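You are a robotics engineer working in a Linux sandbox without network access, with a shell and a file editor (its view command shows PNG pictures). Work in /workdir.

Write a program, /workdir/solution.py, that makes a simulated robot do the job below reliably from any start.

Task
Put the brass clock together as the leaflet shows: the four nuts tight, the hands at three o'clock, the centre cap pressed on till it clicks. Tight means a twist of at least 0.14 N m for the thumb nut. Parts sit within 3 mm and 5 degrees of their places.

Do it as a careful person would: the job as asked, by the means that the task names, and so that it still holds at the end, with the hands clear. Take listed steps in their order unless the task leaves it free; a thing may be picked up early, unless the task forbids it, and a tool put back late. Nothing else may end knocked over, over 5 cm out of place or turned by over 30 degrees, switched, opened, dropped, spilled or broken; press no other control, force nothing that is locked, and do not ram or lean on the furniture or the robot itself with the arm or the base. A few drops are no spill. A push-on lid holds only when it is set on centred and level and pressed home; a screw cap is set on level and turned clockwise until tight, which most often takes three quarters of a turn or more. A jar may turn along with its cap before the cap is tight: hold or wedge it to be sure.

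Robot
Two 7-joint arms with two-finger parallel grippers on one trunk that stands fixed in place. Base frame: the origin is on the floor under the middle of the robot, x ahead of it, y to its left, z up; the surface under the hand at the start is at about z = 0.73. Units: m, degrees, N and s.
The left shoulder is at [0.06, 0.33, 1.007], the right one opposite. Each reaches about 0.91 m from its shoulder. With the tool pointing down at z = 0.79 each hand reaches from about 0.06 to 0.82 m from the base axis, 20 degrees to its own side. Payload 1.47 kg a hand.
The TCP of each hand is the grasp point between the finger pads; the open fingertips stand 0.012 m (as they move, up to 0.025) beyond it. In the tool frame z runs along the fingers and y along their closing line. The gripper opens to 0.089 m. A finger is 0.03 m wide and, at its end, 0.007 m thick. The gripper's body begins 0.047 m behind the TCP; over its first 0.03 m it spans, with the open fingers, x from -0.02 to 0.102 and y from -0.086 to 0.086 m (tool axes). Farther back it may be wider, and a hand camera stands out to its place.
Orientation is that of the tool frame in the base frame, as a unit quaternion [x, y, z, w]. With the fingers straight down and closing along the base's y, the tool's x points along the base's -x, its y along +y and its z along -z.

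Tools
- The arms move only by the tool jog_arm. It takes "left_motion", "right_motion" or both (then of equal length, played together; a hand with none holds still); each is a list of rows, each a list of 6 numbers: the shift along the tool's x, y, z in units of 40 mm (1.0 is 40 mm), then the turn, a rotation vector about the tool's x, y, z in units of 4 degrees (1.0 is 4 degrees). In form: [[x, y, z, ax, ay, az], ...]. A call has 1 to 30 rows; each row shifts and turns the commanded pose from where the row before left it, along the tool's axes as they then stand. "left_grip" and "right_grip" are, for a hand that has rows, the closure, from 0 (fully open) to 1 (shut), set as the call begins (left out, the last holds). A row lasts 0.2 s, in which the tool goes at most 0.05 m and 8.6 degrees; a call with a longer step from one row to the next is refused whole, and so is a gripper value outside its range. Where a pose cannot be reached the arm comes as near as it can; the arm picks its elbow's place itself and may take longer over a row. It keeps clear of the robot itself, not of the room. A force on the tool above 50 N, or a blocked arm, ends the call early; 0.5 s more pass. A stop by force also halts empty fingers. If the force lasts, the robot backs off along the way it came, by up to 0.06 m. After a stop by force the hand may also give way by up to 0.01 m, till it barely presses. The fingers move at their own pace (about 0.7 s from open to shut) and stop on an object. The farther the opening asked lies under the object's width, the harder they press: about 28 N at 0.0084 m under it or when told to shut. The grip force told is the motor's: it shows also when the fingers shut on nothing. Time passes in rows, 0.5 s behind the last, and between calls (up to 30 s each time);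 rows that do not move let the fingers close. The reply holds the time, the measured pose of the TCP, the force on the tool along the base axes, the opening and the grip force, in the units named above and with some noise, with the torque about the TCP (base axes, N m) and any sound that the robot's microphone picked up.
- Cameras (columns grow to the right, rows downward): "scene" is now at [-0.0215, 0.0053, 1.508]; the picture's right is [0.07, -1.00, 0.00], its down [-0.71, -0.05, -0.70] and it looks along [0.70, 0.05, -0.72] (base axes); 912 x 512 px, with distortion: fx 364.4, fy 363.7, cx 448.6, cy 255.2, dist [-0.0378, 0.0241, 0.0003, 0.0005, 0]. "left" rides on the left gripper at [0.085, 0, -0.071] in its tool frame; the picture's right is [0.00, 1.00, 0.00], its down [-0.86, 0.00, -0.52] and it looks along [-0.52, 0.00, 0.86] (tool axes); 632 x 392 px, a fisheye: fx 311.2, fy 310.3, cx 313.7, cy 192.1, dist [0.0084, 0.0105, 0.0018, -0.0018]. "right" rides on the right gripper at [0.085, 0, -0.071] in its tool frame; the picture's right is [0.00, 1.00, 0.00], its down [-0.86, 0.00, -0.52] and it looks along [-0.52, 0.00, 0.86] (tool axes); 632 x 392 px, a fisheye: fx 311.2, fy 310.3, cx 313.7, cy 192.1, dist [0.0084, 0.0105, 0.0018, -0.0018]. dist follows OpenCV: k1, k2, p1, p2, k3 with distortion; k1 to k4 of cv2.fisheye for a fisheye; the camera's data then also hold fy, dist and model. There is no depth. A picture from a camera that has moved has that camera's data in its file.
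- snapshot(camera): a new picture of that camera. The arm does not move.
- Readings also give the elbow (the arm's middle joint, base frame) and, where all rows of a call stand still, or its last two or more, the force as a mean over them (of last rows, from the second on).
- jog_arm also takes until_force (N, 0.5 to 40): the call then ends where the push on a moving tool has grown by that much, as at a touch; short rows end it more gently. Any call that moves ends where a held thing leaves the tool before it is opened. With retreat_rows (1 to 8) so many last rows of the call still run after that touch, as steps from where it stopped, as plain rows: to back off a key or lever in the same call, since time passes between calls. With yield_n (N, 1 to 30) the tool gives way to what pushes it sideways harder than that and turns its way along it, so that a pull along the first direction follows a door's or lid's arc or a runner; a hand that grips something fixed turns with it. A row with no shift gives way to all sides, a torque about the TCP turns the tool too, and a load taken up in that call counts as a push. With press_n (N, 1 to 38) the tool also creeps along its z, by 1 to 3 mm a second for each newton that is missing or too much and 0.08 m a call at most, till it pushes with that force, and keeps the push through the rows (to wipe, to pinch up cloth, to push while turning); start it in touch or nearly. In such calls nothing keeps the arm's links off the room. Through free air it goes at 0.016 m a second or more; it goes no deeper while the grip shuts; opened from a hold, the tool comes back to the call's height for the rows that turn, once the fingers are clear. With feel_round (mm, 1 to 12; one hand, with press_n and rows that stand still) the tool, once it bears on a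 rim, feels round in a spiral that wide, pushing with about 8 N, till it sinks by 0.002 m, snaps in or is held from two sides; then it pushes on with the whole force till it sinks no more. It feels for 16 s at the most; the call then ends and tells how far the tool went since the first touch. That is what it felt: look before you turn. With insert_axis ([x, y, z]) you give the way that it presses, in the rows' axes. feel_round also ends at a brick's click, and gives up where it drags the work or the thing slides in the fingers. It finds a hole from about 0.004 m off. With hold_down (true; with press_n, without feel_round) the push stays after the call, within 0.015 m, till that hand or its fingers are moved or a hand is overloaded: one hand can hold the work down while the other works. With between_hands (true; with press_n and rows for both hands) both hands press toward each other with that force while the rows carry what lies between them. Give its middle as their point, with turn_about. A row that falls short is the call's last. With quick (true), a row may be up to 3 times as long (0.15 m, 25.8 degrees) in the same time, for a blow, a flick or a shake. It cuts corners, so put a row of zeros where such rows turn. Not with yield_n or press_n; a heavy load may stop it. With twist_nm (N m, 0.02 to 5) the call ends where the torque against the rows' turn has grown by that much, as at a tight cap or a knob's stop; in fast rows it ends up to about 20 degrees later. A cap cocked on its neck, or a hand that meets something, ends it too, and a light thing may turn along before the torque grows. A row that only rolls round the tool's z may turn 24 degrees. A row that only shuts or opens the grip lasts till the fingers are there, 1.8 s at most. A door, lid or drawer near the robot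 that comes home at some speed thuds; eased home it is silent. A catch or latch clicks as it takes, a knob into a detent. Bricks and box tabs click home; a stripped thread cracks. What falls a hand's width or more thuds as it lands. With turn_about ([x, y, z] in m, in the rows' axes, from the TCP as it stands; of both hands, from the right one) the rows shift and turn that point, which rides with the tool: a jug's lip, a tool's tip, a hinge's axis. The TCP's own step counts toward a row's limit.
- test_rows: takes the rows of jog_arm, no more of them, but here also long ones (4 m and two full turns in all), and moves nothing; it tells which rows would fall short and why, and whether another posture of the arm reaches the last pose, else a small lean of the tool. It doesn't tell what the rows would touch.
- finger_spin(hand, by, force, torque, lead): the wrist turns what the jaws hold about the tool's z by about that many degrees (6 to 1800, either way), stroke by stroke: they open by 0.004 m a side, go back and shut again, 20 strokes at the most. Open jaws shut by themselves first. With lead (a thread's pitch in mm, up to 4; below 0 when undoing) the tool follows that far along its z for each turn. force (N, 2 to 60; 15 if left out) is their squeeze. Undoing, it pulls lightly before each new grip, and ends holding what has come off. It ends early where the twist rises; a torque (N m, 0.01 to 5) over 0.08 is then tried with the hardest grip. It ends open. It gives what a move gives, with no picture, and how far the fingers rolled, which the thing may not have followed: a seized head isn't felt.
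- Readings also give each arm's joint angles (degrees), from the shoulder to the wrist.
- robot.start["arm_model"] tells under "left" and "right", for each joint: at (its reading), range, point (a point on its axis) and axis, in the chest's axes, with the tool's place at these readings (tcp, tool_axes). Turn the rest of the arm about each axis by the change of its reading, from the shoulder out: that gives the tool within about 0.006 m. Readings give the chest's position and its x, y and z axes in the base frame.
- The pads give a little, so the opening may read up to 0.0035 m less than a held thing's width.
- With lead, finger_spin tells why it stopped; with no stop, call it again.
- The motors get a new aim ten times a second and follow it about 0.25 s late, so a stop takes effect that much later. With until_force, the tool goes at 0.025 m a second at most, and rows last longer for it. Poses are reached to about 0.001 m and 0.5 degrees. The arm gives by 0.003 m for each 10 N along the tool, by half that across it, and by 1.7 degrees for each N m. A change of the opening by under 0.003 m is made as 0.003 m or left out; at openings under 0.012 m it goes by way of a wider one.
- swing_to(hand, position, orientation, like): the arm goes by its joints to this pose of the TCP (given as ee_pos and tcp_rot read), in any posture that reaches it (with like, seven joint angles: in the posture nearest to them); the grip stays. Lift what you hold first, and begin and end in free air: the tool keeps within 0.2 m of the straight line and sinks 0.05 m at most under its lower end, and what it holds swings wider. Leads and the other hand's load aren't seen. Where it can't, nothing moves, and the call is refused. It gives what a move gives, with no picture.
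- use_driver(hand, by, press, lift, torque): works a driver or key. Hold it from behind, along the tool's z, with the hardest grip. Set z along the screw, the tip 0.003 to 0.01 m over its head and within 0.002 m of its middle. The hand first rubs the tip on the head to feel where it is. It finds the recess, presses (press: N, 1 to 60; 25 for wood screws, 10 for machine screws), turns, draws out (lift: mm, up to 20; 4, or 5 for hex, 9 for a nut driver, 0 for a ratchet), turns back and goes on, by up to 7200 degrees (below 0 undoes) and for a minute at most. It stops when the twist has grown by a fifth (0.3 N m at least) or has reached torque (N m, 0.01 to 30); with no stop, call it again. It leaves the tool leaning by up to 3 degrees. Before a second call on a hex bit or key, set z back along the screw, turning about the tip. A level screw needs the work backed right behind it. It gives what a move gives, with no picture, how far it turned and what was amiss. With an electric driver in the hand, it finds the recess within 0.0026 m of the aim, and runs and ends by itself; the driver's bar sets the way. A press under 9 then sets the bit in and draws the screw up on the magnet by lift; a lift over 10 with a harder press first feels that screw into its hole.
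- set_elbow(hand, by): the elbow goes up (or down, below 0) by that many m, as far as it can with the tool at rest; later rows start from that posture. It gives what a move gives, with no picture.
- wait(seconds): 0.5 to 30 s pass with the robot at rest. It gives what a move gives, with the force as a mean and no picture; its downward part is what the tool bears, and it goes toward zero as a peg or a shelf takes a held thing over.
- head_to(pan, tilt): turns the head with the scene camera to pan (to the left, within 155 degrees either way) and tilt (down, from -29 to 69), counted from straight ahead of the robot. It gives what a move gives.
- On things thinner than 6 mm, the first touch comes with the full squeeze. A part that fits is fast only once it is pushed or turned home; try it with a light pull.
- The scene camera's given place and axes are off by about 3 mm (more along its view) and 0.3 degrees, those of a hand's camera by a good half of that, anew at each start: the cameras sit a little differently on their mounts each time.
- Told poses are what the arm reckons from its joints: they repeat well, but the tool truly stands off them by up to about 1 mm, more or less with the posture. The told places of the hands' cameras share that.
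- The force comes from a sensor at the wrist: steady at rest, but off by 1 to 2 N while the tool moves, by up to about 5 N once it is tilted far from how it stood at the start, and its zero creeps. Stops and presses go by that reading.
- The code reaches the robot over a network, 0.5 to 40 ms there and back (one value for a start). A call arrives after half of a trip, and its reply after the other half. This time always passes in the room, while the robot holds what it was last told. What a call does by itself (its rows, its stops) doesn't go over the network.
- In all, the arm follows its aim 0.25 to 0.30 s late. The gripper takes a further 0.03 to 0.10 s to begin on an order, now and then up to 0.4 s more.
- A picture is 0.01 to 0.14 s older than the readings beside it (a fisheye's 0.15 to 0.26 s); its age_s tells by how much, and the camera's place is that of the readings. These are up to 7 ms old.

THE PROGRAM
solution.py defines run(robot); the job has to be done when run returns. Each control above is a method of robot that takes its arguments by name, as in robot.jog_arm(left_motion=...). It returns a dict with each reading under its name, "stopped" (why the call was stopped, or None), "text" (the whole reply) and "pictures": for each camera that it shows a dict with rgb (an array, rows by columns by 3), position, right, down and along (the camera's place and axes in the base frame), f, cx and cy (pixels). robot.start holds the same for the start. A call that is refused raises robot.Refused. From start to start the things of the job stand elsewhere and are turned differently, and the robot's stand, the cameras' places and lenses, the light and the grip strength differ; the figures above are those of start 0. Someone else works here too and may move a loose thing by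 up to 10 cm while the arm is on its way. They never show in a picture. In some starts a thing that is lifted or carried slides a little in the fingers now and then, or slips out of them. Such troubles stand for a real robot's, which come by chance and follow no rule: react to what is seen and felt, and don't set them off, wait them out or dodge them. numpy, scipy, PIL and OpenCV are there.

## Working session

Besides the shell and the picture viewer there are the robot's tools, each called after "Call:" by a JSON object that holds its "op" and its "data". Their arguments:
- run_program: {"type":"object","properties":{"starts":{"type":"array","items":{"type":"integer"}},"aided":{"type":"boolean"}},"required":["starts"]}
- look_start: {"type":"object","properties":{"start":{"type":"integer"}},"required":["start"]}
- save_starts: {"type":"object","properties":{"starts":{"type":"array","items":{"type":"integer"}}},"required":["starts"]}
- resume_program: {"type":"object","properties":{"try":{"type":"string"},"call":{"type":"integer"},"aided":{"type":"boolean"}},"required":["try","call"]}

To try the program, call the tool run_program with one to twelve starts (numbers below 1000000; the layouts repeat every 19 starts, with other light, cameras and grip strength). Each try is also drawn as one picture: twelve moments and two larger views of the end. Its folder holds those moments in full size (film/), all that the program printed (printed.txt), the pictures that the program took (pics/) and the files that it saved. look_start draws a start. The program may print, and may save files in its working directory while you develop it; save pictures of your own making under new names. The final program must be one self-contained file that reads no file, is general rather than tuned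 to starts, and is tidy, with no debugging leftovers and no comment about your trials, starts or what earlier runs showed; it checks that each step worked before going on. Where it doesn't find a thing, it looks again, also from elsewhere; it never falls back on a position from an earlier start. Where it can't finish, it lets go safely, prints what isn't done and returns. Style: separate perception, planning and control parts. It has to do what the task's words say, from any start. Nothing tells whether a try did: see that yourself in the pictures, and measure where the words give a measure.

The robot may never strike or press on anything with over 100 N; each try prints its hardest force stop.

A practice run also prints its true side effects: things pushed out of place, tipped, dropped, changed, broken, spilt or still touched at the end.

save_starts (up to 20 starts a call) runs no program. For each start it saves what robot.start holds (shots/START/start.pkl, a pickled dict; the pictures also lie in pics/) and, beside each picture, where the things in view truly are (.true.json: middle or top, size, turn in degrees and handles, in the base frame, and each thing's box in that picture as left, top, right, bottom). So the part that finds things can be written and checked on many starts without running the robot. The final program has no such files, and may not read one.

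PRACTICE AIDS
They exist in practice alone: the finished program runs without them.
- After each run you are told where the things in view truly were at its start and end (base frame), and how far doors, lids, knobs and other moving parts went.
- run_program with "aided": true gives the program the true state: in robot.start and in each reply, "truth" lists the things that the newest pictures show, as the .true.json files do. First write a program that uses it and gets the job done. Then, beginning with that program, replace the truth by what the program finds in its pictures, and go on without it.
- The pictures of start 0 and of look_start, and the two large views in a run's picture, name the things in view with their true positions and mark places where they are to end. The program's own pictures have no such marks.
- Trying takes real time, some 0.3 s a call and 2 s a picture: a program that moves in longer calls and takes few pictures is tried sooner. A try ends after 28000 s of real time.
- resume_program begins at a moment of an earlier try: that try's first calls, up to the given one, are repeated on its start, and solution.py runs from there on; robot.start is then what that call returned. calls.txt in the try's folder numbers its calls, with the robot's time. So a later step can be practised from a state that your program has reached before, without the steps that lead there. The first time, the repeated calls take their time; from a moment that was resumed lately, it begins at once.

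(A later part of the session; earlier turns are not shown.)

```bash
cd /workdir; cat dev/src/c_kit.py
```

```text
# =============================================================================
# The kit.  The clock's frame: on the back plate's face at the centre pin,
# x toward twelve o'clock.  A part's frame: under its middle.
# =============================================================================

TABLE_Z = 730.0
TRAY_HEIGHT, BACK_HEIGHT, STAND_HEIGHT = 14.0, 16.0, 18.0

BARREL_PIN, MEDIUM_PIN, ESCAPE_PIN, ANCHOR_PIN = (-30.9, 17.55), (12.4, -29.9), (33.6, -9.6), (42.9, 22.0)
WHEEL_PINS = (BARREL_PIN, MEDIUM_PIN, ESCAPE_PIN, ANCHOR_PIN)
STUDS = ((62.0, 58.0), (62.0, -58.0), (-62.0, 58.0), (-62.0, -58.0))
DIAL_FEET = ((44.6, 4.0), (-15.2, 41.6), (-15.2, -41.4))
PIN_TIP, STUD_TIP, CENTRE_SHOULDER, CENTRE_TIP = 48.0, 56.0, 82.0, 90.0
THREAD_LENGTH, THREAD_PITCH = 6.4, 1.0

BACK_PLATE = Shape(
    Slab(union(oblong(0, 0, 75, 70, 10), disc(72.5, 0, 17)), 95, -6, 0, "top", 4.0),
    *(round_mark(radius, 0, *pin, kind=GOLD_LINE)
      for radius, pin in ((29.7, BARREL_PIN), (26.7, (0, 0)), (23.8, MEDIUM_PIN), (17.2, ESCAPE_PIN))),
    Rod(2.75, 0, CENTRE_SHOULDER, show="sides"), Rod(1.4, CENTRE_SHOULDER, CENTRE_TIP),
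    *(Rod(2.05, 0, PIN_TIP - 3, *pin, show="sides") for pin in WHEEL_PINS),
    *(solid for stud in STUDS for solid in (Rod(2.65, 0, 47, *stud, show="sides"), Rod(2.9, 47, 53, *stud, show=""),
                                            Rod(2.1, 53, STUD_TIP, *stud, show="top"))))


def arbor(bore, *solids, bare_from):
    """A wheel on its steel tube."""
    return Shape(Rod(4.55, 0, bare_from, show=""), Rod(4.55, bare_from, 44.9), round_mark(bore, 44.9), *solids)


def numerals(z):
    """The dial's hour ticks and the strokes of its numerals."""
    letters = {"I": [(0, 0)], "V": [(-2, 0), (2, 0)], "X": [(-2, 2), (2, -2)]}
    lines = []
    for hour, word in enumerate("XII I II III IIII V VI VII VIII IX X XI".split()):
        widths = np.array([2.45 if letter == "I" else 4.5 for letter in word])
        middles = np.cumsum(widths) - widths / 2 - widths.sum() / 2
        strokes = [stroke([50.2, 0, z], [52.6, 0, z], 2)]
        strokes += [stroke([48.1, -middle - top, z], [38.6, -middle - foot, z], 4)
                    for letter, middle in zip(word, middles) for top, foot in letters[letter]]
        lines.append(Edges.joined(strokes).placed(upright(0, 0, 0, -30 * hour)))
    return Drawing(Edges.joined(lines))


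def clock_hand(blade, length):
    return Shape(Rod(6.65, 0, 7.5, show="top"), round_mark(3.2, 7.5), Slab(blade, length + 3, 0.4, 1.8, spacing=1.5))


BARREL = arbor(2.3, Rod(29.3, 3.8, 6.5, show="outline"), Rod(24.25, 6.5, 18.8, show="top"), bare_from=18.8)
LARGE_WHEEL = arbor(3.1, Slab(ring(21.5, 26.4), 30, 23, 24.8), Rod(7, 22, 25, show=""), bare_from=25)
MEDIUM_WHEEL = arbor(2.3, Slab(ring(18.55, 23.4), 30, 28.8, 31), Rod(7, 28.5, 31.4, show=""), bare_from=31.4)
ESCAPE_WHEEL = arbor(2.3, Slab(ring(11.8, 17.15), 22, 8.8, 12), Rod(6, 28, 33, show=""), bare_from=33)
ANCHOR = arbor(2.3, Slab(union(disc(0, 0, 6.2), disc(-12, 0, 5.75),
                               *(bar((3.2, 0), (11, 14.45 * side), 4.3) for side in (-1, 1)),
                               *(bar((11, 14.45 * side), (21.6, 19.4 * side), 4.3) for side in (-1, 1))),
                         30, 9.2, 12.2, spacing=1.5), bare_from=12.2)
HOUR_WHEEL = Shape(Rod(15.3, 3.7, 5.4, show="outline"), Rod(6.05, 0, 15.7), round_mark(3.15, 15.7))
PILLAR = Shape(Rod(7.85, 0, 4, show="outline"), Rod(5, 4, 42.5, show=""), Rod(7.1, 18, 28, show="sides"),
               Rod(8, 42.5, 45.9, show="top"), round_mark(3.1, 45.9))
NUT = Shape(Rod(6, 0, 3, show=""), Rod(10.25, 3, 12.7, show="top foot"), round_mark(3.1, 12.7))
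HOUR_HAND = clock_hand(union(bar((0, 0), (25, 0), 2.5), kite(27.2, 5, 9.8, 4.8)), 38)
MINUTE_HAND = clock_hand(bar((0, 0), (48.4, 0), 2.1), 50)
CAP = Shape(Rod(6.9, 0, 11, show="top foot sides"))
CAP_HEIGHT = 13.0

FRONT_PLATE = Shape(
    Slab(cut(union(ring(38.7, 49.9), disc(0, 0, 11.05), disc(76, 0, 11.9), bar((45, 0), (76, 0), 9.5),
                   *(union(disc(x, y, 10.9), bar((0, 0), (x, y), 11.05), bar((0, 0), (x / 2, y / 2), 11.9))
                     for x, y in STUDS),
                   *(disc(*pin, 8.6) for pin in WHEEL_PINS), disc(26, -24, 10)),
             disc(0, 0, 3.4), *(disc(*stud, 3.2) for stud in STUDS), *(disc(*pin, 2.65) for pin in WHEEL_PINS),
             *(disc(*foot, 2.2) for foot in DIAL_FEET)),
         95, 0.3, 3),
    Rod(6.3, 3, 8, -16, -15, show=""))
DIAL = Shape(Slab(ring(34.8, 54.3), 60, 15.9, 17.5), numerals(17.5), *(Rod(2.5, 0, 15.9, *foot, show="") for foot in DIAL_FEET))

WHEEL_SLOTS = ((-48.5, 87), (-48.5, 0.3), (44, 90), (44, -5), (44, -90), (-48.5, -79.5))
PILLAR_SLOTS = tuple((28, 112.5 - 45 * i) for i in range(4))
NUT_SLOTS = tuple((-30, 112.5 - 45 * i) for i in range(4))
HAND_SLOTS = ((-6.5, -71), (-6.5, -112))


def tray(half_x, half_y, pegs):
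    return Shape(Slab(oblong(0, 0, half_x, half_y), half_y + 5, -TRAY_HEIGHT, 0, "top", 5.0),
                 *(Rod(2, 0, 11, *peg, show="") for peg in pegs))


WHEEL_TRAY = tray(85, 125, WHEEL_SLOTS)
FITTINGS_TRAY = tray(55, 135, PILLAR_SLOTS + HAND_SLOTS)
STAND = Shape(Slab(oblong(0, 0, 55, 60), 65, -STAND_HEIGHT, -8, "", 5.0))


@dataclass
class Grip:
    """Where the jaws may take a part, in its frame."""
    width: float
    height: float                 # of the middle of the band that is held
    depth: float                  # of the fingers' lowest corner under that
    spots: tuple = tuple((0.0, 0.0, yaw) for yaw in range(-180, 180, 15))
    leans: tuple = (0, 6, 12, 18, 24, 30)
    deeper: tuple = ()            # more depth for the first of the leans

    def fits(self, opening):
        """Whether jaws that stand this wide can be holding the part."""
        return 0.7 * self.width < opening < self.width + 3


@dataclass(eq=False)
class Thing:
    """Something on the bench.  It rides on its carrier: a tray, the clock, an arm, or None for the table."""
    name: str
    shape: Shape
    carrier: object = None
    place: np.ndarray = None      # its pose in the carrier's frame
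    keyed: bool = False           # whether its turn about the upright matters
    grip: Grip = None
    seat: np.ndarray = None       # its pose in the finished clock
    gates: tuple = ()             # heights over the seat at which it meets a pin's end or a hole
    handle: Grip = None           # where it is led, to turn it on its pin
    base: float = 0.0             # the height of its frame when it stands on the table
    core: float = 0.0             # how far round its middle it hides the table
    origin: tuple = None          # the carrier and place that it was last taken from
    clarity: float = 0.0          # the support with which it was then seen in the jaws
    misses: list = field(default_factory=list)      # where it has since been sought in vain

    @property
    def pose(self):
        return self.place if self.carrier is None else self.carrier.pose @ self.place

    def put(self, pose, carrier=None):
        self.carrier, self.place = carrier, squared_up(pose if carrier is None else inverse(carrier.pose) @ pose)


class Bench:
    """What is known of the things on the table."""

    def __init__(self):
        def loose(name, shape, base=0.0, **more):
            return Thing(name, shape, None, upright(0, 0, TABLE_Z + base), base=base, **more)

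        def wheel(name, shape, slot, pin, band, gates=(PIN_TIP,)):
            return Thing(name, shape, self.wheel_tray, upright(*slot, 0), False, Grip(9, *band), upright(*pin, 0), gates)

        def hand(name, shape, slot, height, yaw, blade):
            return Thing(name, shape, self.fittings_tray, upright(*slot, 0), True, Grip(14, 5, 3.2, ((0, 0, 0), (0, 0, 180))),
                         upright(0, 0, height, yaw), on_centre(height), Grip(blade, 1.1, 1.6, ((33, 0, 0), (33, 0, 180)), (0,)))

        def on_centre(height):
            return CENTRE_TIP - height, CENTRE_SHOULDER - height

        self.wheel_tray = loose("wheel tray", WHEEL_TRAY, TRAY_HEIGHT, keyed=True, core=70)
        self.fittings_tray = loose("fittings tray", FITTINGS_TRAY, TRAY_HEIGHT, keyed=True, core=45)
        self.trays = [self.wheel_tray, self.fittings_tray]
        self.stand = loose("stand", STAND, STAND_HEIGHT, keyed=True)
        self.clock = loose("back plate", BACK_PLATE, BACK_HEIGHT, keyed=True, grip=Grip(5, 70, 12), core=42)
        self.anchor = Thing("anchor", ANCHOR, self.wheel_tray, upright(*WHEEL_SLOTS[0], 0, -90), True, Grip(9, 35, 10),
                            upright(*ANCHOR_PIN, 0, bearing(np.subtract(ESCAPE_PIN, ANCHOR_PIN))), (PIN_TIP,),
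                            Grip(9, 40, 5, leans=(0, 12)))
        self.wheels = [self.anchor,
                       wheel("escape wheel", ESCAPE_WHEEL, WHEEL_SLOTS[1], ESCAPE_PIN, (40, 5)),
                       wheel("barrel", BARREL, WHEEL_SLOTS[2], BARREL_PIN, (34, 11)),
                       wheel("large wheel", LARGE_WHEEL, WHEEL_SLOTS[3], (0, 0), (36, 8.5), on_centre(0)),
                       wheel("medium wheel", MEDIUM_WHEEL, WHEEL_SLOTS[4], MEDIUM_PIN, (39.5, 6))]
        self.pillars = [Thing(f"pillar {i + 1}", PILLAR, self.fittings_tray, upright(*PILLAR_SLOTS[i], 0), False,
                              Grip(15.4, 38, 14), upright(*stud, 0), (STUD_TIP, 49)) for i, stud in enumerate(STUDS)]
        spoke = bearing(STUDS[0])
        self.front = Thing("front plate", FRONT_PLATE, None, self.stand.pose, True,
                           Grip(11.6, 1.5, 4.5, ((*16.8 * heading(spoke)[:2], spoke),), (25, 29, 33)),
                           upright(0, 0, 46), (*on_centre(46), STUD_TIP - 46, 6, PIN_TIP - 46))
        self.nuts = [Thing(f"nut {i + 1}", NUT, self.fittings_tray, upright(*NUT_SLOTS[i], 0), False, Grip(22, 8.3, 4),
                           upright(*stud, 49), (THREAD_LENGTH + 2, THREAD_LENGTH)) for i, stud in enumerate(STUDS)]
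        rim = tuple((*43.2 * heading(at)[:2], at + side) for at in range(0, 360, 15) for side in (-90, 90))
        self.dial = loose("dial", DIAL, keyed=True, grip=Grip(21.4, 16.7, 4.5, rim, (0, 6, 12, 24, 30, 36), (0, 2.5, 5.2)),
                          seat=upright(0, 0, 44.5), gates=(4.5,))
        self.hour_wheel = Thing("hour wheel", HOUR_WHEEL, self.wheel_tray, upright(*WHEEL_SLOTS[5], 0), False,
                                Grip(12, 11.5, 4.8), upright(0, 0, 49), on_centre(49))
        self.hands = [hand("hour hand", HOUR_HAND, HAND_SLOTS[0], 65, -90, 9.7),
                      hand("minute hand", MINUTE_HAND, HAND_SLOTS[1], 73, 0, 2.1)]
        self.cap = loose("cap", CAP, grip=Grip(14, 6.5, 4), seat=upright(0, 0, 81), gates=on_centre(81)[:1])
        self.parts = [*self.wheels, *self.pillars, self.front, *self.nuts, self.dial, self.hour_wheel,
                      *self.hands, self.cap]
        self.things = [*self.trays, self.clock, self.stand, *self.parts]
        self.table = None

    def seat_of(self, part):
        return self.clock.pose @ part.seat

    def riders(self, carrier):
        return [thing for thing in self.things if thing.carrier is carrier]

    def fitted(self, but=()):
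        """(shape, pose) of the parts on the clock."""
        return [(part.shape, part.pose) for part in self.riders(self.clock) if part not in but]

    def surroundings(self, thing):
        """(shape, pose) of the things that may hide a piece of this one."""
        return self.near(thing.pose[:3, 3], thing.shape.radius + 40, but=[thing, thing.carrier, self.stand])

    def near(self, point, radius, but=()):
        """(shape, pose) of the things that come within the radius of the point, seen from above."""
        return [(thing.shape, thing.pose) for thing in self.things
                if thing not in but and norm(thing.pose[:2, 3] - point[:2]) < radius + thing.shape.radius]


# -----------------------------------------------------------------------------
# The gripper, in the tool's frame
# -----------------------------------------------------------------------------

FULL_OPENING = 88.9
PAD_WIDTH = 30.0


def fingertip(opening):
    """How far the fingertips stand beyond the TCP."""
    return float(np.interp(opening, [0, 10, 16, 22, 31, 44.5, 65, 89], [24.5, 25.4, 25.4, 25.2, 24.9, 23.9, 20.3, 12.5]))


def gripper_boxes(opening):
    """Boxes, as rows of lowest and highest corner, that hold the gripper."""
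    inner, tip = opening / 2, fingertip(opening)
    finger = [[[-15, inner, tip - 40], [15, inner + 7, tip]],
              [[-8, inner + 7, tip - 40], [8, inner + 13, tip - 9]],
              [[-14, inner + 3, tip - 54], [14, inner + 20, tip - 38]],
              [[-14, min(inner + 4, 22), -47], [14, inner + 20, tip - 54]],
              [[-8, inner + 20, tip - 62], [8, inner + 34, tip - 46]],
              [[-8, inner + 20, -78], [8, min(inner + 54, 87), tip - 55]]]
    mirrored = [[[x0, -y1, z0], [x1, -y0, z1]] for (x0, y0, z0), (x1, y1, z1) in finger]
    body = [[[-22, -54, -75], [26, 54, -46]], [[-58, -54, -200], [36, 54, -72]], [[60, -25, -120], [103, 25, -56]]]
    return np.array(finger + mirrored + body, float)
```

```bash
cd /workdir; cat dev/src/d_perception.py
```

```text
# =============================================================================
# Perception
# =============================================================================

BENCH_MIDDLE, BENCH_RADIUS = np.array([700.0, 20.0]), 560.0


def told_pose(picture):
    axes = Rotation.from_matrix(np.c_[picture["right"], picture["down"], picture["along"]]).as_matrix()
    return frame(axes, 1000 * np.array(picture["position"]))


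class View:
    """A hand camera's picture.  `mount` is the camera's told pose on the tool; `fix` corrects it."""

    def __init__(self, picture, tool, mount, fix, opening):
        self.tool, self.told, self.fix, self.opening = tool, tool @ mount, fix, opening
        self.rgb, self.load = picture["rgb"], None
        self.focal = np.array([picture["f"], picture["fy"]])
        self.middle = np.array([picture["cx"], picture["cy"]])
        self.distortion = np.r_[np.array(picture["dist"])[::-1], 1.0]
        self.boxes = gripper_boxes(opening)[:12]
        self.smooth = cv2.GaussianBlur(self.rgb.astype(np.float32), (0, 0), 0.6)
        self.smooth *= 110 / max(np.percentile(self.smooth[::4, ::4].mean(2), 75), 20)
        red, green, blue = cv2.split(np.log(self.smooth + 12))
        self.cues = cv2.merge([(red + green + blue) / 3, 1.5 * (red - green), red - blue])

    @property
    def pose(self):
        return self.told @ self.fix

    @property
    def eye(self):
        return self.pose[:3, 3]

    def project(self, points):
        local = apply(inverse(self.pose), points)
        off_axis = np.maximum(norm(local[..., :2]), 1e-9)
        angle = np.arctan2(off_axis, local[..., 2])
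        scale = angle * np.polyval(self.distortion, angle ** 2) / off_axis
        return local[..., :2] * scale[..., None] * self.focal + self.middle

    def shows(self, points, margin=0.8):
        """Which points lie in the picture and not behind the hand's own fingers."""
        pixels = self.project(points)
        inside = np.all((pixels > 5) & (pixels < np.array(self.rgb.shape[1::-1]) - 6), axis=-1)
        inside &= norm(pixels - self.middle) < 325
        eye = apply(inverse(self.tool), self.eye)
        span = apply(inverse(self.tool), points) - eye
        span = np.where(np.abs(span) < 1e-6, 1e-6, span)
        for low, high in self.boxes:
            first, second = (low - margin - eye) / span, (high + margin - eye) / span
            enter, leave = np.minimum(first, second).max(-1), np.maximum(first, second).min(-1)
            inside &= (enter > leave) | (enter > 1)
        return inside


def sample(image, pixels):
    pixels = pixels.astype(np.float32)
    return cv2.remap(image, pixels[..., 0], pixels[..., 1], cv2.INTER_CUBIC, borderMode=cv2.BORDER_REPLICATE)


def visible_edges(view, shape, pose, others=()):
    """The shape's edges that the view shows, past the fingers and the other (shape, pose) pairs."""
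    edges = shape.edges(apply(inverse(pose), view.eye)).placed(pose)
    edges = edges.only(view.shows(edges.points))
    if view.load is not None and view.load[0] is not shape:
        others = [*others, (view.load[0], view.tool @ view.load[1])]
    for other, other_pose in others:
        back = inverse(other_pose)
        edges = edges.only(~other.hides(apply(back, edges.points), apply(back, view.eye), 1.2))
    return edges


@dataclass
class Matches:
    """For each model point: its edge's normal in the picture and how far along it a real edge lies."""
    pixels: np.ndarray
    normal: np.ndarray
    offset: np.ndarray
    strength: np.ndarray
    found: np.ndarray


def match_edges(view, edges, reach):
    pixels = view.project(edges.points)
    along = view.project(edges.points + 0.1 * edges.along) - pixels
    along /= np.maximum(norm(along), 1e-9)[:, None]
    normal = np.c_[along[:, 1], -along[:, 0]]
    if not len(pixels):
        return Matches(pixels, normal, np.zeros(0), np.zeros(0), np.zeros(0, bool))
    steps = np.arange(-reach - 2, reach + 2.01, 0.25)
    line = pixels[:, None] + steps[:, None] * normal[:, None]
    profile = sum(sample(view.smooth, line + side * along[:, None]) for side in (-0.9, 0, 0.9)) / 3
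    change = norm(profile[:, 9:-3] - profile[:, 3:-9])
    gold = profile[..., 0] + profile[..., 1] - profile[..., 2]
    ridge = 2 * gold[:, 6:-6] - gold[:, :-12] - gold[:, 12:]
    response, steps = np.where(edges.kind[:, None] == STEP, change, edges.kind[:, None] * ridge), steps[6:-6]
    before, peak, after = response[:, :-2], response[:, 1:-1], response[:, 2:]
    nearness = np.exp(-0.5 * (steps[1:-1] / (0.7 * reach)) ** 2)
    merit = np.where((peak >= before) & (peak > after), np.sqrt(np.maximum(peak, 0)) * nearness, 0)
    pick = np.arange(len(pixels)), merit.argmax(1)
    bend = np.minimum(before[pick] - 2 * peak[pick] + after[pick], -1e-6)
    offset = steps[1:-1][pick[1]] + 0.125 * np.clip((before[pick] - after[pick]) / bend, -1, 1)
    return Matches(pixels, normal, offset, peak[pick], (merit[pick] > 0) & (peak[pick] > 7))


@dataclass
class Fit:
    """A pose, the share of the model's visible edges that the pictures bear out, and their number."""
    pose: np.ndarray
    support: float
    count: int


def support_of(shape, pose, views, others=()):
    matches = [match_edges(view, visible_edges(view, shape, pose, others), 2.0) for view in views]
    good = np.concatenate([m.found & (np.abs(m.offset) < 0.9) for m in matches])
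    return Fit(pose, float(good.sum() / max(len(good), 25)), len(good))


def edge_weights(matches, reach):
    return (matches.found * np.clip(matches.strength / 30, 0.2, 1)
            / (1 + (matches.offset / (0.6 * reach - 0.4)) ** 2) ** 2)


def refine(shape, pose, views, freedom, others=(), about=None, reaches=(4, 2.5, 1.5)):
    """Fits the shape's edges to the views.

    `freedom` tells how far (three shifts, three turns, in the frame `about`)
    the true pose is likely to lie from the given one.
    """
    prior = squared_up(pose)
    about = prior if about is None else squared_up(about)
    step, stiffness = np.zeros(6), np.diag(1 / np.maximum(freedom, 1e-3) ** 2)
    for reach in reaches:
        pose, seen = nudged(prior, step, about), []
        probes = [nudged(prior, step + probe, about) for probe in 0.01 * np.eye(6)]
        for view in views:
            own = visible_edges(view, shape, pose, others).placed(inverse(pose))
            pixels = view.project(apply(pose, own.points))
            seen.append((view, own, np.stack([view.project(apply(probe, own.points)) - pixels for probe in probes], 1) / 0.01))
        for _ in range(5):
            normal_matrix, pull = stiffness.copy(), -stiffness @ step
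            for view, own, motion in seen:
                matches = match_edges(view, own.placed(nudged(prior, step, about)), reach)
                slopes, weights = np.sum(motion * matches.normal[:, None], 2), edge_weights(matches, reach) / 0.7 ** 2
                normal_matrix += slopes.T @ (weights[:, None] * slopes)
                pull += slopes.T @ (weights * matches.offset)
            change = np.linalg.solve(normal_matrix, pull)
            step = step + change
            if np.abs(change).max() < 0.015 * reach:
                break
    return support_of(shape, nudged(prior, step, about), views, others)


def direction_map(views, centre, z, ticks):
    """The pictures' edges as they would lie on a level plane: doubled direction, strength up to 1."""
    points = np.stack(np.meshgrid(centre[0] + ticks, centre[1] + ticks, [z], indexing="ij"), -1)[:, :, 0]
    cell = ticks[1] - ticks[0]
    total, weights = np.zeros(points.shape[:2], np.complex64), np.full(points.shape[:2], 1e-9, np.float32)
    for view in views:
        distance = norm(points[::4, ::4] - view.eye)
        weight = view.shows(points[::4, ::4], 2.0) * (200 / distance) ** 4
        if not weight.any():
            continue
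        blur = max(0.5, 0.5 * cell * view.focal[0] / distance.min())
        cues = sample(cv2.GaussianBlur(view.cues, (0, 0), blur), view.project(points))
        cues = cv2.GaussianBlur(cues, (0, 0), 0.7)
        slope = np.gradient(cues, axis=0) + 1j * np.gradient(cues, axis=1)
        direction = (slope * slope).sum(2)
        weight = cv2.resize(weight.astype(np.float32), total.shape)
        total += weight * direction / (np.abs(direction) + 0.035 ** 2)
        weights += weight
    return total / weights


def search(shapes, views, centre, span, yaws=(0.0,), cell=1.0, allowed=None):
    """Slides and turns upright shapes, given as (shape, pose) pairs about `centre`, over the pictures.

    Gives the best pose of the group and its score, from 0 to 1.
    """
    eye = min((view.eye for view in views), key=lambda eye: norm(eye - centre))
    pieces = []
    for yaw in yaws:
        placed = [(shape, upright(*centre, yaw) @ pose) for shape, pose in shapes]
        edges = Edges.joined(shape.edges(apply(inverse(pose), eye)).placed(pose) for shape, pose in placed)
        pieces.append(edges.only((np.abs(edges.along[:, 2]) < 0.5) & (edges.kind == STEP)))
    radius = int(max(norm(edges.points[:, :2] - centre[:2]).max() for edges in pieces) / cell) + 3
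    half = int(span / cell) + 1
    size = cv2.getOptimalDFTSize(2 * (radius + half) + 1)
    ticks = (np.arange(size) - radius - half) * cell
    shifts = np.stack(np.meshgrid(*[ticks[radius:radius + 2 * half + 1]] * 2, [0.0], indexing="ij"), -1)[:, :, 0]
    barred = norm(shifts) > span + cell
    if allowed is not None:
        barred |= ~allowed(centre + shifts)
    spectra, best = {}, (upright(*centre), -1.0)
    for yaw, edges in zip(yaws, pieces):
        cells = np.round((edges.points[:, :2] - centre[:2]) / cell).astype(int) + radius
        wanted = -(edges.along[:, 0] + 1j * edges.along[:, 1]) ** 2
        levels, product = np.round(edges.points[:, 2]), 0
        for level in np.unique(levels):
            if level not in spectra:
                spectra[level] = fft.fft2(direction_map(views, centre, level, ticks))
            stencil = np.zeros((size, size), np.complex64)
            np.add.at(stencil, tuple(cells[levels == level].T), wanted[levels == level])
            product = product + spectra[level] * np.conj(fft.fft2(stencil))
        scores = np.where(barred, -1, fft.ifft2(product).real[:2 * half + 1, :2 * half + 1] / len(levels))
        peak = np.unravel_index(scores.argmax(), scores.shape)
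        if scores[peak] > best[1]:
            best = upright(*(centre + shifts[peak]), yaw), float(scores[peak])
    return best


def calibrate(views, thing):
    """The correction of the camera's told pose that makes several views of one level thing agree."""
    def unpack(values):
        return frame(turn(values[3:6]), values[:3]), upright(*values[6:8], thing.pose[2, 3], values[8])

    def errors(values):
        fix, pose = unpack(values)
        misses = [values[:3] / 2.0, values[3:6] / 0.2]
        for view, own, matches in seen:
            view.fix = fix
            moved = np.sum((view.project(apply(pose, own)) - matches.pixels) * matches.normal, 1)
            misses.append((moved - matches.offset) * np.sqrt(edge_weights(matches, reach)) / 0.7)
        return np.concatenate(misses)

    poses = [refine(thing.shape, sight(thing, view, 15).pose, [view], [3, 3, 3, 0.3, 0.3, 1]).pose for view in views]
    values = np.r_[np.zeros(6), poses[0][:2, 3], yaw_of(poses[0])]
    for reach in (2, 2, 1.5, 1.5):
        seen = []
        for view, pose in zip(views, poses):
            edges = visible_edges(view, thing.shape, pose)
            seen.append((view, apply(inverse(pose), edges.points), match_edges(view, edges, reach)))
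        values = least_squares(errors, values, max_nfev=6).x
        fix, pose = unpack(values)
        poses = [pose] * len(views)
        for view in views:
            view.fix = fix
    return fix, [support_of(thing.shape, pose, [view]) for view in views]


def read_dial(view, pose):
    """The dial's pose, turned till its numerals lie on the dark strokes in the picture."""
    light = view.cues[..., 0]
    darkness = np.clip(cv2.morphologyEx(light, cv2.MORPH_BLACKHAT, np.ones((5, 5))), 0, 0.5)
    strokes = DIAL.edges(1e4 * UP)
    poses = [pose @ upright(0, 0, 0, yaw) for yaw in np.arange(0, 360, 0.75)]
    points = np.array([apply(turned, strokes.points[strokes.kind == DARK_LINE]) for turned in poses])
    seen = view.shows(points)
    return poses[np.argmax((sample(darkness, view.project(points)) * seen).sum(1) / (seen.sum(1) + 1))]


def level_freedom(thing, height=0.7):
    return np.array([4, 4, height, 0, 0, 4 * thing.keyed])


def sight(thing, view, span, others=(), allowed=None):
    """Looks in one close view for an upright thing near where it is thought to be."""
    expected = thing.pose
    unmoved = refine(thing.shape, expected, [view], level_freedom(thing, 0.3), others)
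    cell = max(0.5, span / 60, thing.shape.radius / 90)
    yaws = [yaw_of(expected)]
    if thing.keyed and thing.shape is not DIAL:
        step = np.degrees(1.5 * cell / thing.shape.radius)
        yaws = yaws + np.arange(-1, 1.001, 1 / np.ceil(min(span, 60) / step)) * min(span, 60)
    pose, _ = search([(thing.shape, np.eye(4))], [view], expected[:3, 3], span, yaws, cell, allowed)
    if thing.shape is DIAL:
        pose = read_dial(view, refine(DIAL, pose, [view], [4, 4, 0.3, 0, 0, 0], others).pose)
    moved = refine(thing.shape, pose, [view], level_freedom(thing, 0.3), others)
    return moved if moved.support > unmoved.support + 0.05 else unmoved


def sight_turn(part, view, others):
    """Measures the turn of a part that sits on its pin."""
    fits = [refine(part.shape, part.pose @ upright(0, 0, 0, yaw), [view], [0.4, 0.4, 0.4, 0, 0, 4], others, reaches=(3, 1.5))
            for yaw in sorted(range(-48, 49, 4), key=abs)]
    return max(fits, key=lambda fit: round(fit.support, 1))


def sight_in_jaws(part, view):
    """The pose of a held part, which may have slid down, swung between the pads or turned on its own axis."""
    def fit_from(aside, sunk, swing, twist=0):
        start = nudged(expected @ upright(0, 0, 0, twist), [aside, 0, -sunk, 0, swing, 0], pads)
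        return refine(part.shape, start, [view], [1.5 if wide else 0.3, 0.3, 2, 0.5, 3, part.keyed], about=pads, reaches=(3, 1.5))

    def change_of(fit):
        return inverse(pads) @ fit.pose @ inverse(expected) @ pads

    def merit(fit):
        change = change_of(fit)
        return fit.support - abs(change[0, 3]) / 40 - abs(change[2, 3]) / 200 - norm(turn_vector(change) / [150, 150, 500])

    pads, expected = upright(*apply(view.tool, [0, 0, 18]), bearing(view.tool[:3, 0])), view.tool @ part.place
    wide = part.shape.radius > 52
    fits = [fit_from(0, 0, 0)]
    if fits[0].support < 0.85 * part.clarity:
        fits += [fit_from(*start) for start in product((0, -4, 4) if wide else (0,), range(-3, 16, 3), (0, -8, 8))]
        if part.handle is not None:
            fits += [fit_from(0, sunk, 0, twist) for sunk in (0, 3) for twist in range(-40, 41, 5)]
    best, unmoved = max(fits, key=merit), support_of(part.shape, expected, [view])
    change = change_of(best)
    note("  hold", "%.2f" % best.support, "unmoved %.2f ref %.2f" % (unmoved.support, part.clarity), best.count, change[:3, 3], turn_vector(change))  #dev
    slid = norm(change[:3, 3]) > 1.3 or norm(turn_vector(change)) * min(part.shape.radius + part.shape.top, 90) > 120
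    return best if slid and best.support > unmoved.support + 0.1 else unmoved


def sight_on_seat(part, view, others):
    """Measures how a part sits that has been set on its pin: its height above all."""
    fits = [refine(part.shape, shifted(part.pose, rise * UP), [view], [0.3, 0.3, 3, 0, 0, 4 * part.keyed], others)
            for rise in (0, *part.gates)]
    return max(fits, key=lambda fit: fit.support + 0.1 * (fit is fits[0]))


def locate(thing, riders, views, centre, span, allowed):
    """Looks for a loose thing, at any turn, on the level of `centre` and within `span` of it."""
    cell = 3.0 if thing.shape.radius > 52 else 1.0
    by_outline = thing.keyed and thing.shape is not DIAL
    yaws = np.arange(-180, 180, np.degrees(1.7 * cell / thing.shape.radius)) if by_outline else [0.0]
    pose, score = search([(thing.shape, np.eye(4))], views, centre, span, yaws, cell, allowed)
    if score <= 0:
        return Fit(pose, 0.0, 0)
    cloud = apply(pose, thing.shape.cloud)
    view = max(views, key=lambda view: view.shows(cloud).mean() / norm(view.eye - pose[:3, 3]))
    if thing.shape is DIAL:
        pose = read_dial(view, refine(DIAL, pose, [view], [4, 4, 0.3, 0, 0, 0]).pose)
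    best, best_merit = None, -1.0
    for yaw in (0, 90, 180, 270) if by_outline else (0,):
        turned = pose @ upright(0, 0, 0, yaw)
        others = [(rider.shape, turned @ rider.place) for rider in riders]
        fit = refine(thing.shape, turned, [view], level_freedom(thing, 0.3), others, reaches=(6, 3, 2))
        loads = [refine(rider.shape, fit.pose @ rider.place, [view], [1.5, 1.5, 0, 0, 0, 0], reaches=(2.5,)).support
                 for rider in riders]
        merit = fit.support + sum(loads) / max(len(loads), 1)
        if merit > best_merit:
            best, best_merit = fit, merit
    return best


class TableTop:
    """The table as the views show it, by its tint."""
    CELL = 4.0

    def __init__(self, views):
        ticks = np.arange(-BENCH_RADIUS, BENCH_RADIUS, self.CELL)
        points = np.stack(np.meshgrid(BENCH_MIDDLE[0] + ticks, BENCH_MIDDLE[1] + ticks, [TABLE_Z], indexing="ij"), -1)[:, :, 0]
        middle = norm((points[..., :2] - BENCH_MIDDLE) / [170, 500]) < 1
        bare = np.zeros(middle.shape, np.uint8)
        for view in views:
            seen = view.shows(points, 3.0)
            redness = sample(cv2.GaussianBlur(view.cues[..., 1], (0, 0), 1.5), view.project(points))
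            green, wood = np.percentile(redness[seen & middle], [25, 85])
            bare |= seen & (redness < green + 0.28 * (wood - green))
        bare = cv2.morphologyEx(bare, cv2.MORPH_OPEN, np.ones((3, 3)))
        outline = max(cv2.findContours(bare, cv2.RETR_EXTERNAL, cv2.CHAIN_APPROX_SIMPLE)[0], key=cv2.contourArea)
        top = cv2.fillConvexPoly(np.zeros_like(bare), cv2.convexHull(outline), 1)
        self.maps = [cv2.distanceTransform(np.pad(area, 1), cv2.DIST_L2, 5)[1:-1, 1:-1] * self.CELL
                     for area in (top, top & bare, top & ~bare)]

    def look_up(self, which, points):
        cells = np.round((points[..., :2] - BENCH_MIDDLE + BENCH_RADIUS) / self.CELL).astype(int)
        cells = np.clip(cells, 0, len(self.maps[which]) - 1)
        return self.maps[which][cells[..., 0], cells[..., 1]]

    def from_edge(self, points):
        """How far the points lie inside the table's edge."""
        return self.look_up(0, points)

    def room(self, points):
        """How far round the points the table is bare."""
        return self.look_up(1, points)

    def cover(self, points):
        """How far round the points the table is covered."""
        return self.look_up(2, points)


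def free_places(table, sought, taken, tray=None):
    """A test for the points, on the table or on a tray, where the thing sought may stand clear of the points taken."""
    covered = cKDTree(np.concatenate([np.zeros((1, 2)), *taken]))

    def allowed(points):
        if tray is None:
            free = (table.from_edge(points) > 4) & (table.cover(points) >= sought.core)
        else:
            free = tray.shape.solids[0].figure(apply(inverse(tray.pose), points)) < 0
        free[free] = covered.query(points[free][:, :2], distance_upper_bound=8)[0] > 7
        return free
    return allowed
```

```bash
cd /workdir; cat dev/src/e_planning.py dev/src/f_control.py
```

```text
# =============================================================================
# Planning
# =============================================================================

SHOULDERS = {"left": np.array([60.0, 330.0, 1007.0]), "right": np.array([60.0, -330.0, 1007.0])}
SAFE_Z = TABLE_Z + BACK_HEIGHT + CENTRE_TIP + 16      # nothing on the bench stands this high
JAW_ROOM = 7.0                                        # by this much the jaws open wider than a part
CAMERA_AT = np.array([85.0, 0.0, -70.5])


def tool_axes(yaw, lean=0.0):
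    """Fingers down, the camera's side toward `yaw`, the fingertips leaning that way."""
    return turn([0, 0, yaw]) @ turn([0, -lean, 0]) @ np.diag([1.0, -1.0, -1.0])


def spare_reach(side, tool):
    """How much farther the arm could stretch with the tool at this pose."""
    axis = tool[:3, 2]
    flange = tool[:3, 3] - 247 * axis - SHOULDERS[side]
    along = flange @ axis
    return 640 - float(np.hypot(along, norm(flange - along * axis) - 76))


def upright_reach(side, point):
    """The spare reach of that arm with an upright tool over the point."""
    return spare_reach(side, frame(tool_axes(0), [*point[:2], SAFE_Z + 35]))


def within_reach(side, tool):
    """The pose, drawn toward that arm's shoulder as far as the arm needs."""
    inward = -heading(bearing(tool[:3, 3] - SHOULDERS[side]))
    return next((pose for pose in (shifted(tool, step * inward) for step in range(0, 150, 3)) if spare_reach(side, pose) > 0), tool)


def best_placed(point):
    """The arm that reaches the point most easily."""
    return max(SHOULDERS, key=lambda side: upright_reach(side, point))


def wrist_roll(side, tool):
    return wrap(bearing(tool[:3, 0]) - bearing(tool[:3, 3] - SHOULDERS[side]))


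def grasp_pose(grip, spot, lean):
    """The tool's pose in the part's frame, with the pads' section through the held band centred on the spot."""
    x, y, yaw = spot
    axes, depth = tool_axes(yaw, lean), grip.depth + dict(zip(grip.leans, grip.deeper)).get(lean, 0.0)
    slope = np.tan(np.radians(lean))
    ahead = min(depth / max(slope, 1e-6), PAD_WIDTH * np.hypot(1, slope) - depth * slope)
    corner = np.array([x, y, grip.height - depth]) - heading(yaw) * (ahead - depth * slope) / 2
    return frame(axes, corner + axes[:, 0] * PAD_WIDTH / 2 - axes[:, 2] * fingertip(grip.width))


def travel_height(tool, load=None):
    """The TCP's height at which the fingers and a held (shape, pose on the tool) pass over everything."""
    points = np.array([[x, 0, fingertip(16)] for x in (-PAD_WIDTH / 2, PAD_WIDTH / 2)])
    if load is not None:
        points = np.r_[points, apply(load[1], load[0].cloud)]
    return SAFE_Z - float((points @ tool[2, :3]).min())


def viewing_pose(axes, point, height, off_fingers=17.0):
    """The tool pose at that height whose camera sees the point that many degrees off the fingers' direction."""
    ray = axes @ [-np.sin(np.radians(off_fingers)), 0, np.cos(np.radians(off_fingers))]
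    camera = axes @ CAMERA_AT
    return frame(axes, point - ray * (point[2] - height - camera[2]) / ray[2] - camera)


def crowding(tool, opening, surroundings):
    """A cost for how near the gripper comes to things on its way down to the pose; infinite if it would touch."""
    boxes, cost = gripper_boxes(opening), 0.0
    lowest = apply(tool, [[-PAD_WIDTH / 2, 0, fingertip(opening)]])[0, 2]
    for shape, pose in surroundings:
        cloud = apply(pose, shape.cloud)
        cloud = cloud[(cloud[:, 2] > lowest - 8) & (norm(cloud[:, :2] - tool[:2, 3]) < 60 + cloud[:, 2] - lowest)]
        if len(cloud):
            swept = np.concatenate([cloud - rise * UP for rise in (0, 12, 24, 40)])
            local = apply(inverse(tool), swept[swept[:, 2] > lowest - 8])[:, None]
            nearest = norm(np.maximum(np.maximum(boxes[:, 0] - local, local - boxes[:, 1]), 0)).min()
            cost += np.inf if nearest < 0.8 else max(0.0, 8 - nearest) ** 2 / 8
    return cost


def stance_cost(side, tool, opening, surroundings, load=None):
    """The cost of bringing that arm's tool down to the pose."""
    raised = at_height(tool, max(tool[2, 3], travel_height(tool, load)))
    reach, roll = min(spare_reach(side, tool), spare_reach(side, raised)), abs(wrist_roll(side, tool))
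    if reach < 0 or roll > 140:
        return np.inf
    return max(0.0, 20 - reach) / 10 + roll / 30 + crowding(tool, opening, surroundings)


def plan_stance(tools, opening, surroundings):
    """The easiest (side, tool pose) among the poses, or None."""
    stances = [(side, tool) for side in SHOULDERS for tool in tools]
    costs = [stance_cost(side, tool, opening, surroundings) for side, tool in stances]
    return stances[np.argmin(costs)] if np.isfinite(min(costs)) else None


@dataclass
class Transfer:
    """How to carry a part: the arm, the tool's pose in the part's frame, and the part's pose at the end."""
    side: str
    grasp: np.ndarray
    goal: np.ndarray


def plan_transfer(bench, part, goal, leans=None):
    """The cheapest way to carry the part to the goal, or None.  A round part may arrive at any turn."""
    def costs(side, pose, grasps):
        surroundings = bench.near(pose[:3, 3], 130, but=[part])
        return np.array([stance_cost(side, pose @ grasp, part.grip.width + JAW_ROOM, surroundings,
                                     (part.shape, inverse(grasp))) for grasp in grasps])

    best, best_cost = None, np.inf
    for lean in leans or part.grip.leans:
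        grasps = [grasp_pose(part.grip, spot, lean) for spot in part.grip.spots]
        for side in SHOULDERS:
            if 0.6 * lean >= best_cost:
                break
            taking = costs(side, part.pose, grasps)
            setting = costs(side, goal, grasps) if np.isfinite(taking).any() else taking
            first, last = (np.argmin(taking + setting),) * 2 if part.keyed else (taking.argmin(), setting.argmin())
            cost = 0.6 * lean + taking[first] + setting[last]
            if cost < best_cost:
                best, best_cost = Transfer(side, grasps[first], goal @ grasps[last] @ inverse(grasps[first])), cost
    return best


def tool_for(part, goal):
    """The tool's pose that brings the held part to the goal.  A round part keeps its present turn."""
    return (goal if part.keyed else upright(*goal[:3, 3], yaw_of(part.pose))) @ inverse(part.place)


def descent(start, end, slow_at, fast=4.5):
    """Heights from start down to end, a millimetre apart near the given ones."""
    heights = [start]
    while heights[-1] > end + 0.05:
        room = min(heights[-1] - z - 2.5 if heights[-1] > z - 2.5 else np.inf for z in slow_at + [end])
        heights.append(max(end, heights[-1] - np.clip(room, 1.0, fast)))
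    return heights[1:]


def footprint(thing):
    """Points that outline the thing from above."""
    return apply(thing.pose, thing.shape.cloud)[:, :2]


def clock_clearance(poses, obstacles):
    """The least distance from the back plate's outline, at any of the poses, to the obstacle points."""
    outline = BACK_PLATE.solids[0].figure
    return min(outline((obstacles - pose[:2, 3]) @ pose[:2, :2]).min() for pose in poses)


def between(start, end, step=8.0):
    """Upright poses along the straight way from one to the other."""
    swing = wrap(yaw_of(end) - yaw_of(start))
    shares = np.linspace(0, 1, int(max(gap(start, end), 1.7 * abs(swing)) / step) + 2)
    return [upright(*(start[:3, 3] + share * (end - start)[:3, 3]), yaw_of(start) + share * swing) for share in shares]


def reach_shortage(clock):
    """How far the arms are from reaching every part of a clock there with an upright tool and room to spare."""
    studs = apply(clock, np.pad(STUDS, ((0, 0), (0, 1))))
    spares = [upright_reach(best_placed(stud), stud) for stud in studs]
    spares += [upright_reach(side, clock[:3, 3]) for side in SHOULDERS] + [upright_reach("right", studs[1])]
    return sum(max(0.0, 25 - value) + 10 * max(0.0, -value) for value in spares)


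def plan_work_spot(bench):
    """Poses that lead the back plate to where the arms can work on it best."""
    start = bench.clock.pose
    obstacles = np.concatenate([footprint(thing) for thing in bench.things
                                if thing.carrier is None and thing not in (bench.clock, bench.cap)])
    obstacles = obstacles[norm(obstacles - (start[:2, 3] - [90, 0])) < 330]
    rim = BACK_PLATE.solids[0].rim
    squeeze = min(6.0, clock_clearance([start], obstacles) - 1)
    spots = []
    for x in np.arange(560, 760, 8.0):
        for y in np.arange(-100, 200, 8.0):
            for yaw in (-20, -10, 0, 10, 20):
                spot = upright(x, y, start[2, 3], yaw)
                room = min(clock_clearance([spot], obstacles), bench.table.from_edge(apply(spot, rim)).min() + 5)
                if room > 8:
                    spots.append((reach_shortage(spot) + 2 * max(0.0, 20 - room) + abs(yaw) / 2 + gap(spot, start) / 20, spot))
    spots.sort(key=lambda entry: entry[0])
    for _, spot in spots[:150]:
        middle = between(start, spot)[len(between(start, spot)) // 2]
        for way in [[spot]] + [[shifted(middle, [0, aside, 0]), spot] for aside in (15, -15, 30, -30, 50, -50)]:
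            poses = [pose for a, b in zip([start] + way, way) for pose in between(a, b)]
            if clock_clearance(poses, obstacles) > squeeze:
                return way
    return []


def plan_parking(bench, part, avoid, sides):
    """Bare spots on the table for the part, the best first: clear of the points to avoid, and in reach of one of those arms."""
    points = np.stack(np.meshgrid(np.arange(500, 800, 10.0), np.arange(-550, 600, 10.0), [TABLE_Z]), -1).reshape(-1, 3)
    taken = cKDTree(np.concatenate([avoid] + [footprint(thing) for thing in bench.things if thing is not part]))
    room = np.min([bench.table.room(points), bench.table.from_edge(points) - 12, taken.query(points[:, :2])[0]], axis=0)
    room -= part.shape.radius
    for index in np.argsort(norm(points - part.pose[:3, 3]) + 20 * np.maximum(0, 30 - room)):
        if room[index] > 12 and max(upright_reach(side, points[index]) for side in sides) > 5:
            yield upright(*points[index], yaw_of(part.pose))


# =============================================================================
# Control
# =============================================================================

GIVE = 0.7                        # mm for each N by which a pressing tool stays behind its aim


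class Setback(Exception):
    """A step went wrong in a way that a fresh try may mend."""


class Missing(Setback):
    """A thing is not where it was thought to be."""

    def __init__(self, thing):
        super().__init__(f"the {thing.name} is not where it was")
        self.thing = thing


class Arm:
    """One arm.

    `pose` is where the tool is; rows are counted from `aim`, where it is held to be.
    `wound` is how far the wrist's last joint is turned clockwise.
    """
    USUAL_JOINTS = [0, 0, 0, 100, 0, 45, 0]

    def __init__(self, robot, side):
        self.robot, self.side, self.clicks = robot, side, 0
        self.note(robot.start)
        self.aim, self.commanded_axes = self.read.copy(), self.read[:3, :3]
        self.mounts = [inverse(self.read) @ told_pose(robot.start["pictures"][side])]
        self.fix, self.calibrated = np.eye(4), False

    def note(self, reply):
        self.reply = reply
        self.read = frame(Rotation.from_quat(reply[self.side + "_tcp_rot"]).as_matrix(),
                          1000 * np.array(reply[self.side + "_ee_pos"]))
        self.opening = 1000 * reply[self.side + "_grip_width"]
        self.wound = reply[self.side + "_joint angles"][-1] * (1 if self.side == "right" else -1)
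        self.force = np.array(reply[self.side + "_force"])
        self.clicks += bool(re.search(r"heard:.*(snap|click)", reply["text"]))

    @property
    def pose(self):
        return frame(self.aim[:3, :3], self.read[:3, 3])

    @property
    def wrist_roll(self):
        """The tool's roll from the arm's plane, counted past half a turn where the wrist is wound that far."""
        return wrap(wrist_roll(self.side, self.aim) + self.wound) - self.wound

    @property
    def mount(self):
        samples = np.array(self.mounts)
        return frame(Rotation.from_matrix(samples[:, :3, :3]).mean().as_matrix(), samples[:, :3, 3].mean(0))

    def trust_reading(self, tolerance=0.8):
        """Takes the measured pose as the aim, after a move that did not end where it was sent."""
        if norm(turn_vector(self.read[:3, :3] @ self.aim[:3, :3].T)) >= tolerance:
            self.aim, self.commanded_axes = self.read.copy(), self.read[:3, :3]
        self.aim = self.pose

    def follow(self, poses, opening=None, **options):
        """Plays one row for each pose.  Gives the reason if the call was stopped."""
        rows, aim, axes = [], self.aim, self.commanded_axes
        for pose in poses:
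            change = pose[:3, :3] @ aim[:3, :3].T
            rows.append([*axes.T @ (pose - aim)[:3, 3] / 40, *axes.T @ turn_vector(change) / 4])
            aim, axes = pose, Rotation.from_matrix(change @ axes).as_matrix()
        options[self.side + "_motion"] = np.round(rows, 6).tolist()
        if opening is not None:
            options[self.side + "_grip"] = float(np.clip(1 - opening / FULL_OPENING, 0, 1))
        self.note(self.robot.jog_arm(**options))
        self.aim, self.commanded_axes, stopped = aim, axes, self.reply["stopped"] or ""
        if stopped or norm((self.read - self.aim)[:3, 3]) > 5:
            self.trust_reading(0.0 if "now the measured one" in stopped else 0.8)
        if "left the tool" in stopped:
            raise Setback(f"what the {self.side} hand held has slipped out")
        return stopped

    def move(self, target, opening=None, pace=30.0):
        """Goes straight to the target through free air, easing in and out; `pace` is the mean step a row."""
        start, shoulder = self.aim, SHOULDERS[self.side]
        sweep = (wrist_roll(self.side, target) - self.wrist_roll
                 + wrap(bearing(target[:3, 3] - shoulder) - bearing(start[:3, 3] - shoulder)))
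        tilt = turn_vector(turn(-sweep * UP) @ target[:3, :3] @ start[:3, :3].T)
        count = int(max(norm((target - start)[:3, 3]) / pace, (abs(sweep) + norm(tilt)) / 5.3)) + 2
        shares = np.arange(1, count + 1) / count
        poses = [frame(turn(share * sweep * UP) @ turn(share * tilt) @ start[:3, :3],
                       start[:3, 3] + share * (target - start)[:3, 3]) for share in shares ** 2 * (3 - 2 * shares)]
        for first in range(0, count, 30):
            if self.follow(poses[first:first + 30], opening):
                raise Setback(f"the {self.side} arm was stopped: {self.reply['stopped']}")
            if norm((self.pose - poses[:first + 30][-1])[:3, 3]) > 8:
                raise Setback(f"the {self.side} arm fell short of its target")

    def swing(self, target):
        """Goes to the target by the joints, into the arm's usual posture."""
        self.note(self.robot.swing_to(hand=self.side, position=(target[:3, 3] / 1000).tolist(), like=self.USUAL_JOINTS,
                                      orientation=Rotation.from_matrix(target[:3, :3]).as_quat().tolist()))
        self.aim, self.commanded_axes = target, target[:3, :3]
        self.trust_reading()

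    def home_in(self, target, drop):
        """Comes down on the target from `drop` over it in short steps, taking out the arm's error at each."""
        for gain, share in ((0.8, 1.0), (0.7, 0.5), (0.5, 0.0)):
            self.move(shifted(target, share * drop * UP), pace=6.0)
            self.learn_bias(gain)

    def learn_bias(self, gain):
        self.aim = shifted(self.aim, gain * (self.pose - self.aim)[:3, 3])

    def roll(self, angle, **options):
        """Turns the tool clockwise about its own axis.  Gives the reason if it was stopped."""
        start, count = self.aim, int(abs(angle) / 23) + 1
        stopped = self.follow([start @ upright(0, 0, 0, angle * step / count) for step in range(1, count + 1)], **options)
        if "press_n" in options:
            self.aim = at_height(self.aim, self.read[2, 3])
        return stopped

    def press(self, rows, **options):
        """Presses downward for so many still rows; the aim is then where the tool would go if nothing held it."""
        self.follow([self.aim] * rows, **options)
        self.aim = at_height(self.aim, self.read[2, 3] - GIVE * max(0.0, self.force[2]))

    def push(self, force):
        """Presses with that force for a moment, and comes back."""
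        start = self.aim
        self.press(14, press_n=force)
        note("    push", force, (self.read - start)[:3, 3], self.force, self.reply["stopped"])  #dev
        self.move(start, pace=6.0)

    def feel_round(self, radius):
        """Feels round under a light push for the way in, sinks as far as it goes, and eases off."""
        self.press(2, press_n=6.0, feel_round=radius, insert_axis=(self.commanded_axes.T @ -UP).tolist())
        self.aim = at_height(self.pose, self.aim[2, 3])
        self.follow([self.pose])

    def held_fast(self):
        """Tells by a light pull whether what the jaws hold is fast."""
        start, push = self.aim, max(0.0, self.force[2])
        fast = self.follow([shifted(start, z * UP) for z in np.arange(1, 6 + GIVE * push)], until_force=push + 2.5)
        self.aim = at_height(start, self.read[2, 3])
        return bool(fast) and self.read[2, 3] < start[2, 3] + 2.5

    def spin_home(self, angle, torque, lead):
        """Turns a nut on, stroke by stroke.  Gives the reason if that ended early."""
        self.note(self.robot.finger_spin(hand=self.side, by=angle, torque=torque, lead=lead))
        self.trust_reading(0.0)
        return self.reply["stopped"] or ""

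    def feel_down(self, heights, force=3.0):
        """Sinks through the heights, one a row, till something pushes back.  Tells whether it did."""
        line = self.aim
        for first in range(0, len(heights), 30):
            if self.follow([at_height(line, z) for z in heights[first:first + 30]], until_force=force):
                self.aim = at_height(line, self.read[2, 3])
                return True
        return False

    def set_jaws(self, opening):
        self.follow([self.aim], opening)

    def rest(self, seconds=0.5):
        self.note(self.robot.wait(seconds=seconds))

    def look(self):
        """A picture by the hand's camera, once the arm is still."""
        self.rest()
        picture = self.robot.snapshot(camera=self.side)["pictures"][self.side]
        if not self.calibrated:
            self.mounts.append(inverse(self.read) @ told_pose(picture))
        tool = told_pose(picture) @ inverse(self.mount)
        self.read = frame(tool[:3, :3], (tool + self.read)[:3, 3] / 2)
        self.aim = frame(tool[:3, :3], self.aim[:3, 3])
        view = View(picture, self.read, self.mount, self.fix, self.opening)
        dev_view(self, picture, view)  #dev
        return view


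class Rig:
    """Both arms, and how they get about over the bench."""
    RESTING = {"left": frame(tool_axes(0), [500, 360, 960]), "right": frame(tool_axes(0), [500, -360, 960])}

    def __init__(self, robot, bench):
        self.bench, self.arms = bench, {side: Arm(robot, side) for side in SHOULDERS}

    def held_by(self, arm):
        return next(iter(self.bench.riders(arm)), None)

    def load_of(self, arm):
        part = self.held_by(arm)
        return part and (part.shape, part.place)

    def arm_over(self, thing):
        """The arm that is over the thing, or None."""
        return next((arm for arm in self.arms.values() if gap(arm.pose, thing.pose) < 60), None)

    def clicks(self):
        return sum(arm.clicks for arm in self.arms.values())

    def get_ready(self):
        for arm in self.arms.values():
            arm.swing(self.RESTING[arm.side])

    def rise(self, arm):
        height = travel_height(arm.aim, self.load_of(arm))
        if arm.aim[2, 3] < height - 2:
            arm.move(at_height(arm.aim, height), pace=15.0)

    def withdraw(self, arm):
        resting = self.RESTING[arm.side]
        if norm((arm.aim - resting)[:3, 3]) > 10:
            self.rise(arm)
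            arm.move(resting)
            arm.swing(resting)

    def travel(self, arm, target, opening=None):
        """Brings the arm over everything to the target, with the other arm out of its way."""
        for other in self.arms.values():
            if other is not arm:
                self.withdraw(other)
        self.rise(arm)
        if self.held_by(arm):
            arm.move(target, pace=20.0)
        else:
            arm.move(target, opening)

    def look(self, arm):
        view = arm.look()
        view.load = self.load_of(arm)
        return view

    def look_at(self, arm, axes, point, opening=None, off_fingers=17.0):
        """A view of the point from just over everything, by a tool with those axes."""
        height = travel_height(frame(axes, 0), self.load_of(arm))
        self.travel(arm, within_reach(arm.side, viewing_pose(axes, point, height, off_fingers)), opening)
        return self.look(arm)

    def look_ahead(self, arm, spot):
        """A wide view of the table ahead of the spot."""
        tool = frame(tool_axes(0, 42), spot)
        self.travel(arm, at_height(tool, max(spot[2], travel_height(tool, self.load_of(arm)))), FULL_OPENING)
        return self.look(arm)

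    def reach_down(self, arm, tool, opening, top):
        """Brings the open jaws down to the tool pose, round a thing whose top is at that height."""
        arm.move(at_height(tool, arm.aim[2, 3]), opening)
        clear = max(top, tool[2, 3] - 20) + travel_height(tool) - SAFE_Z + 3
        arm.home_in(at_height(tool, clear), min(10.0, arm.aim[2, 3] - clear))
        if arm.feel_down(descent(clear, tool[2, 3], [tool[2, 3]], 2.5)) and arm.pose[2, 3] > tool[2, 3] + 1.5:
            raise Setback("the fingers met something on their way down")
```

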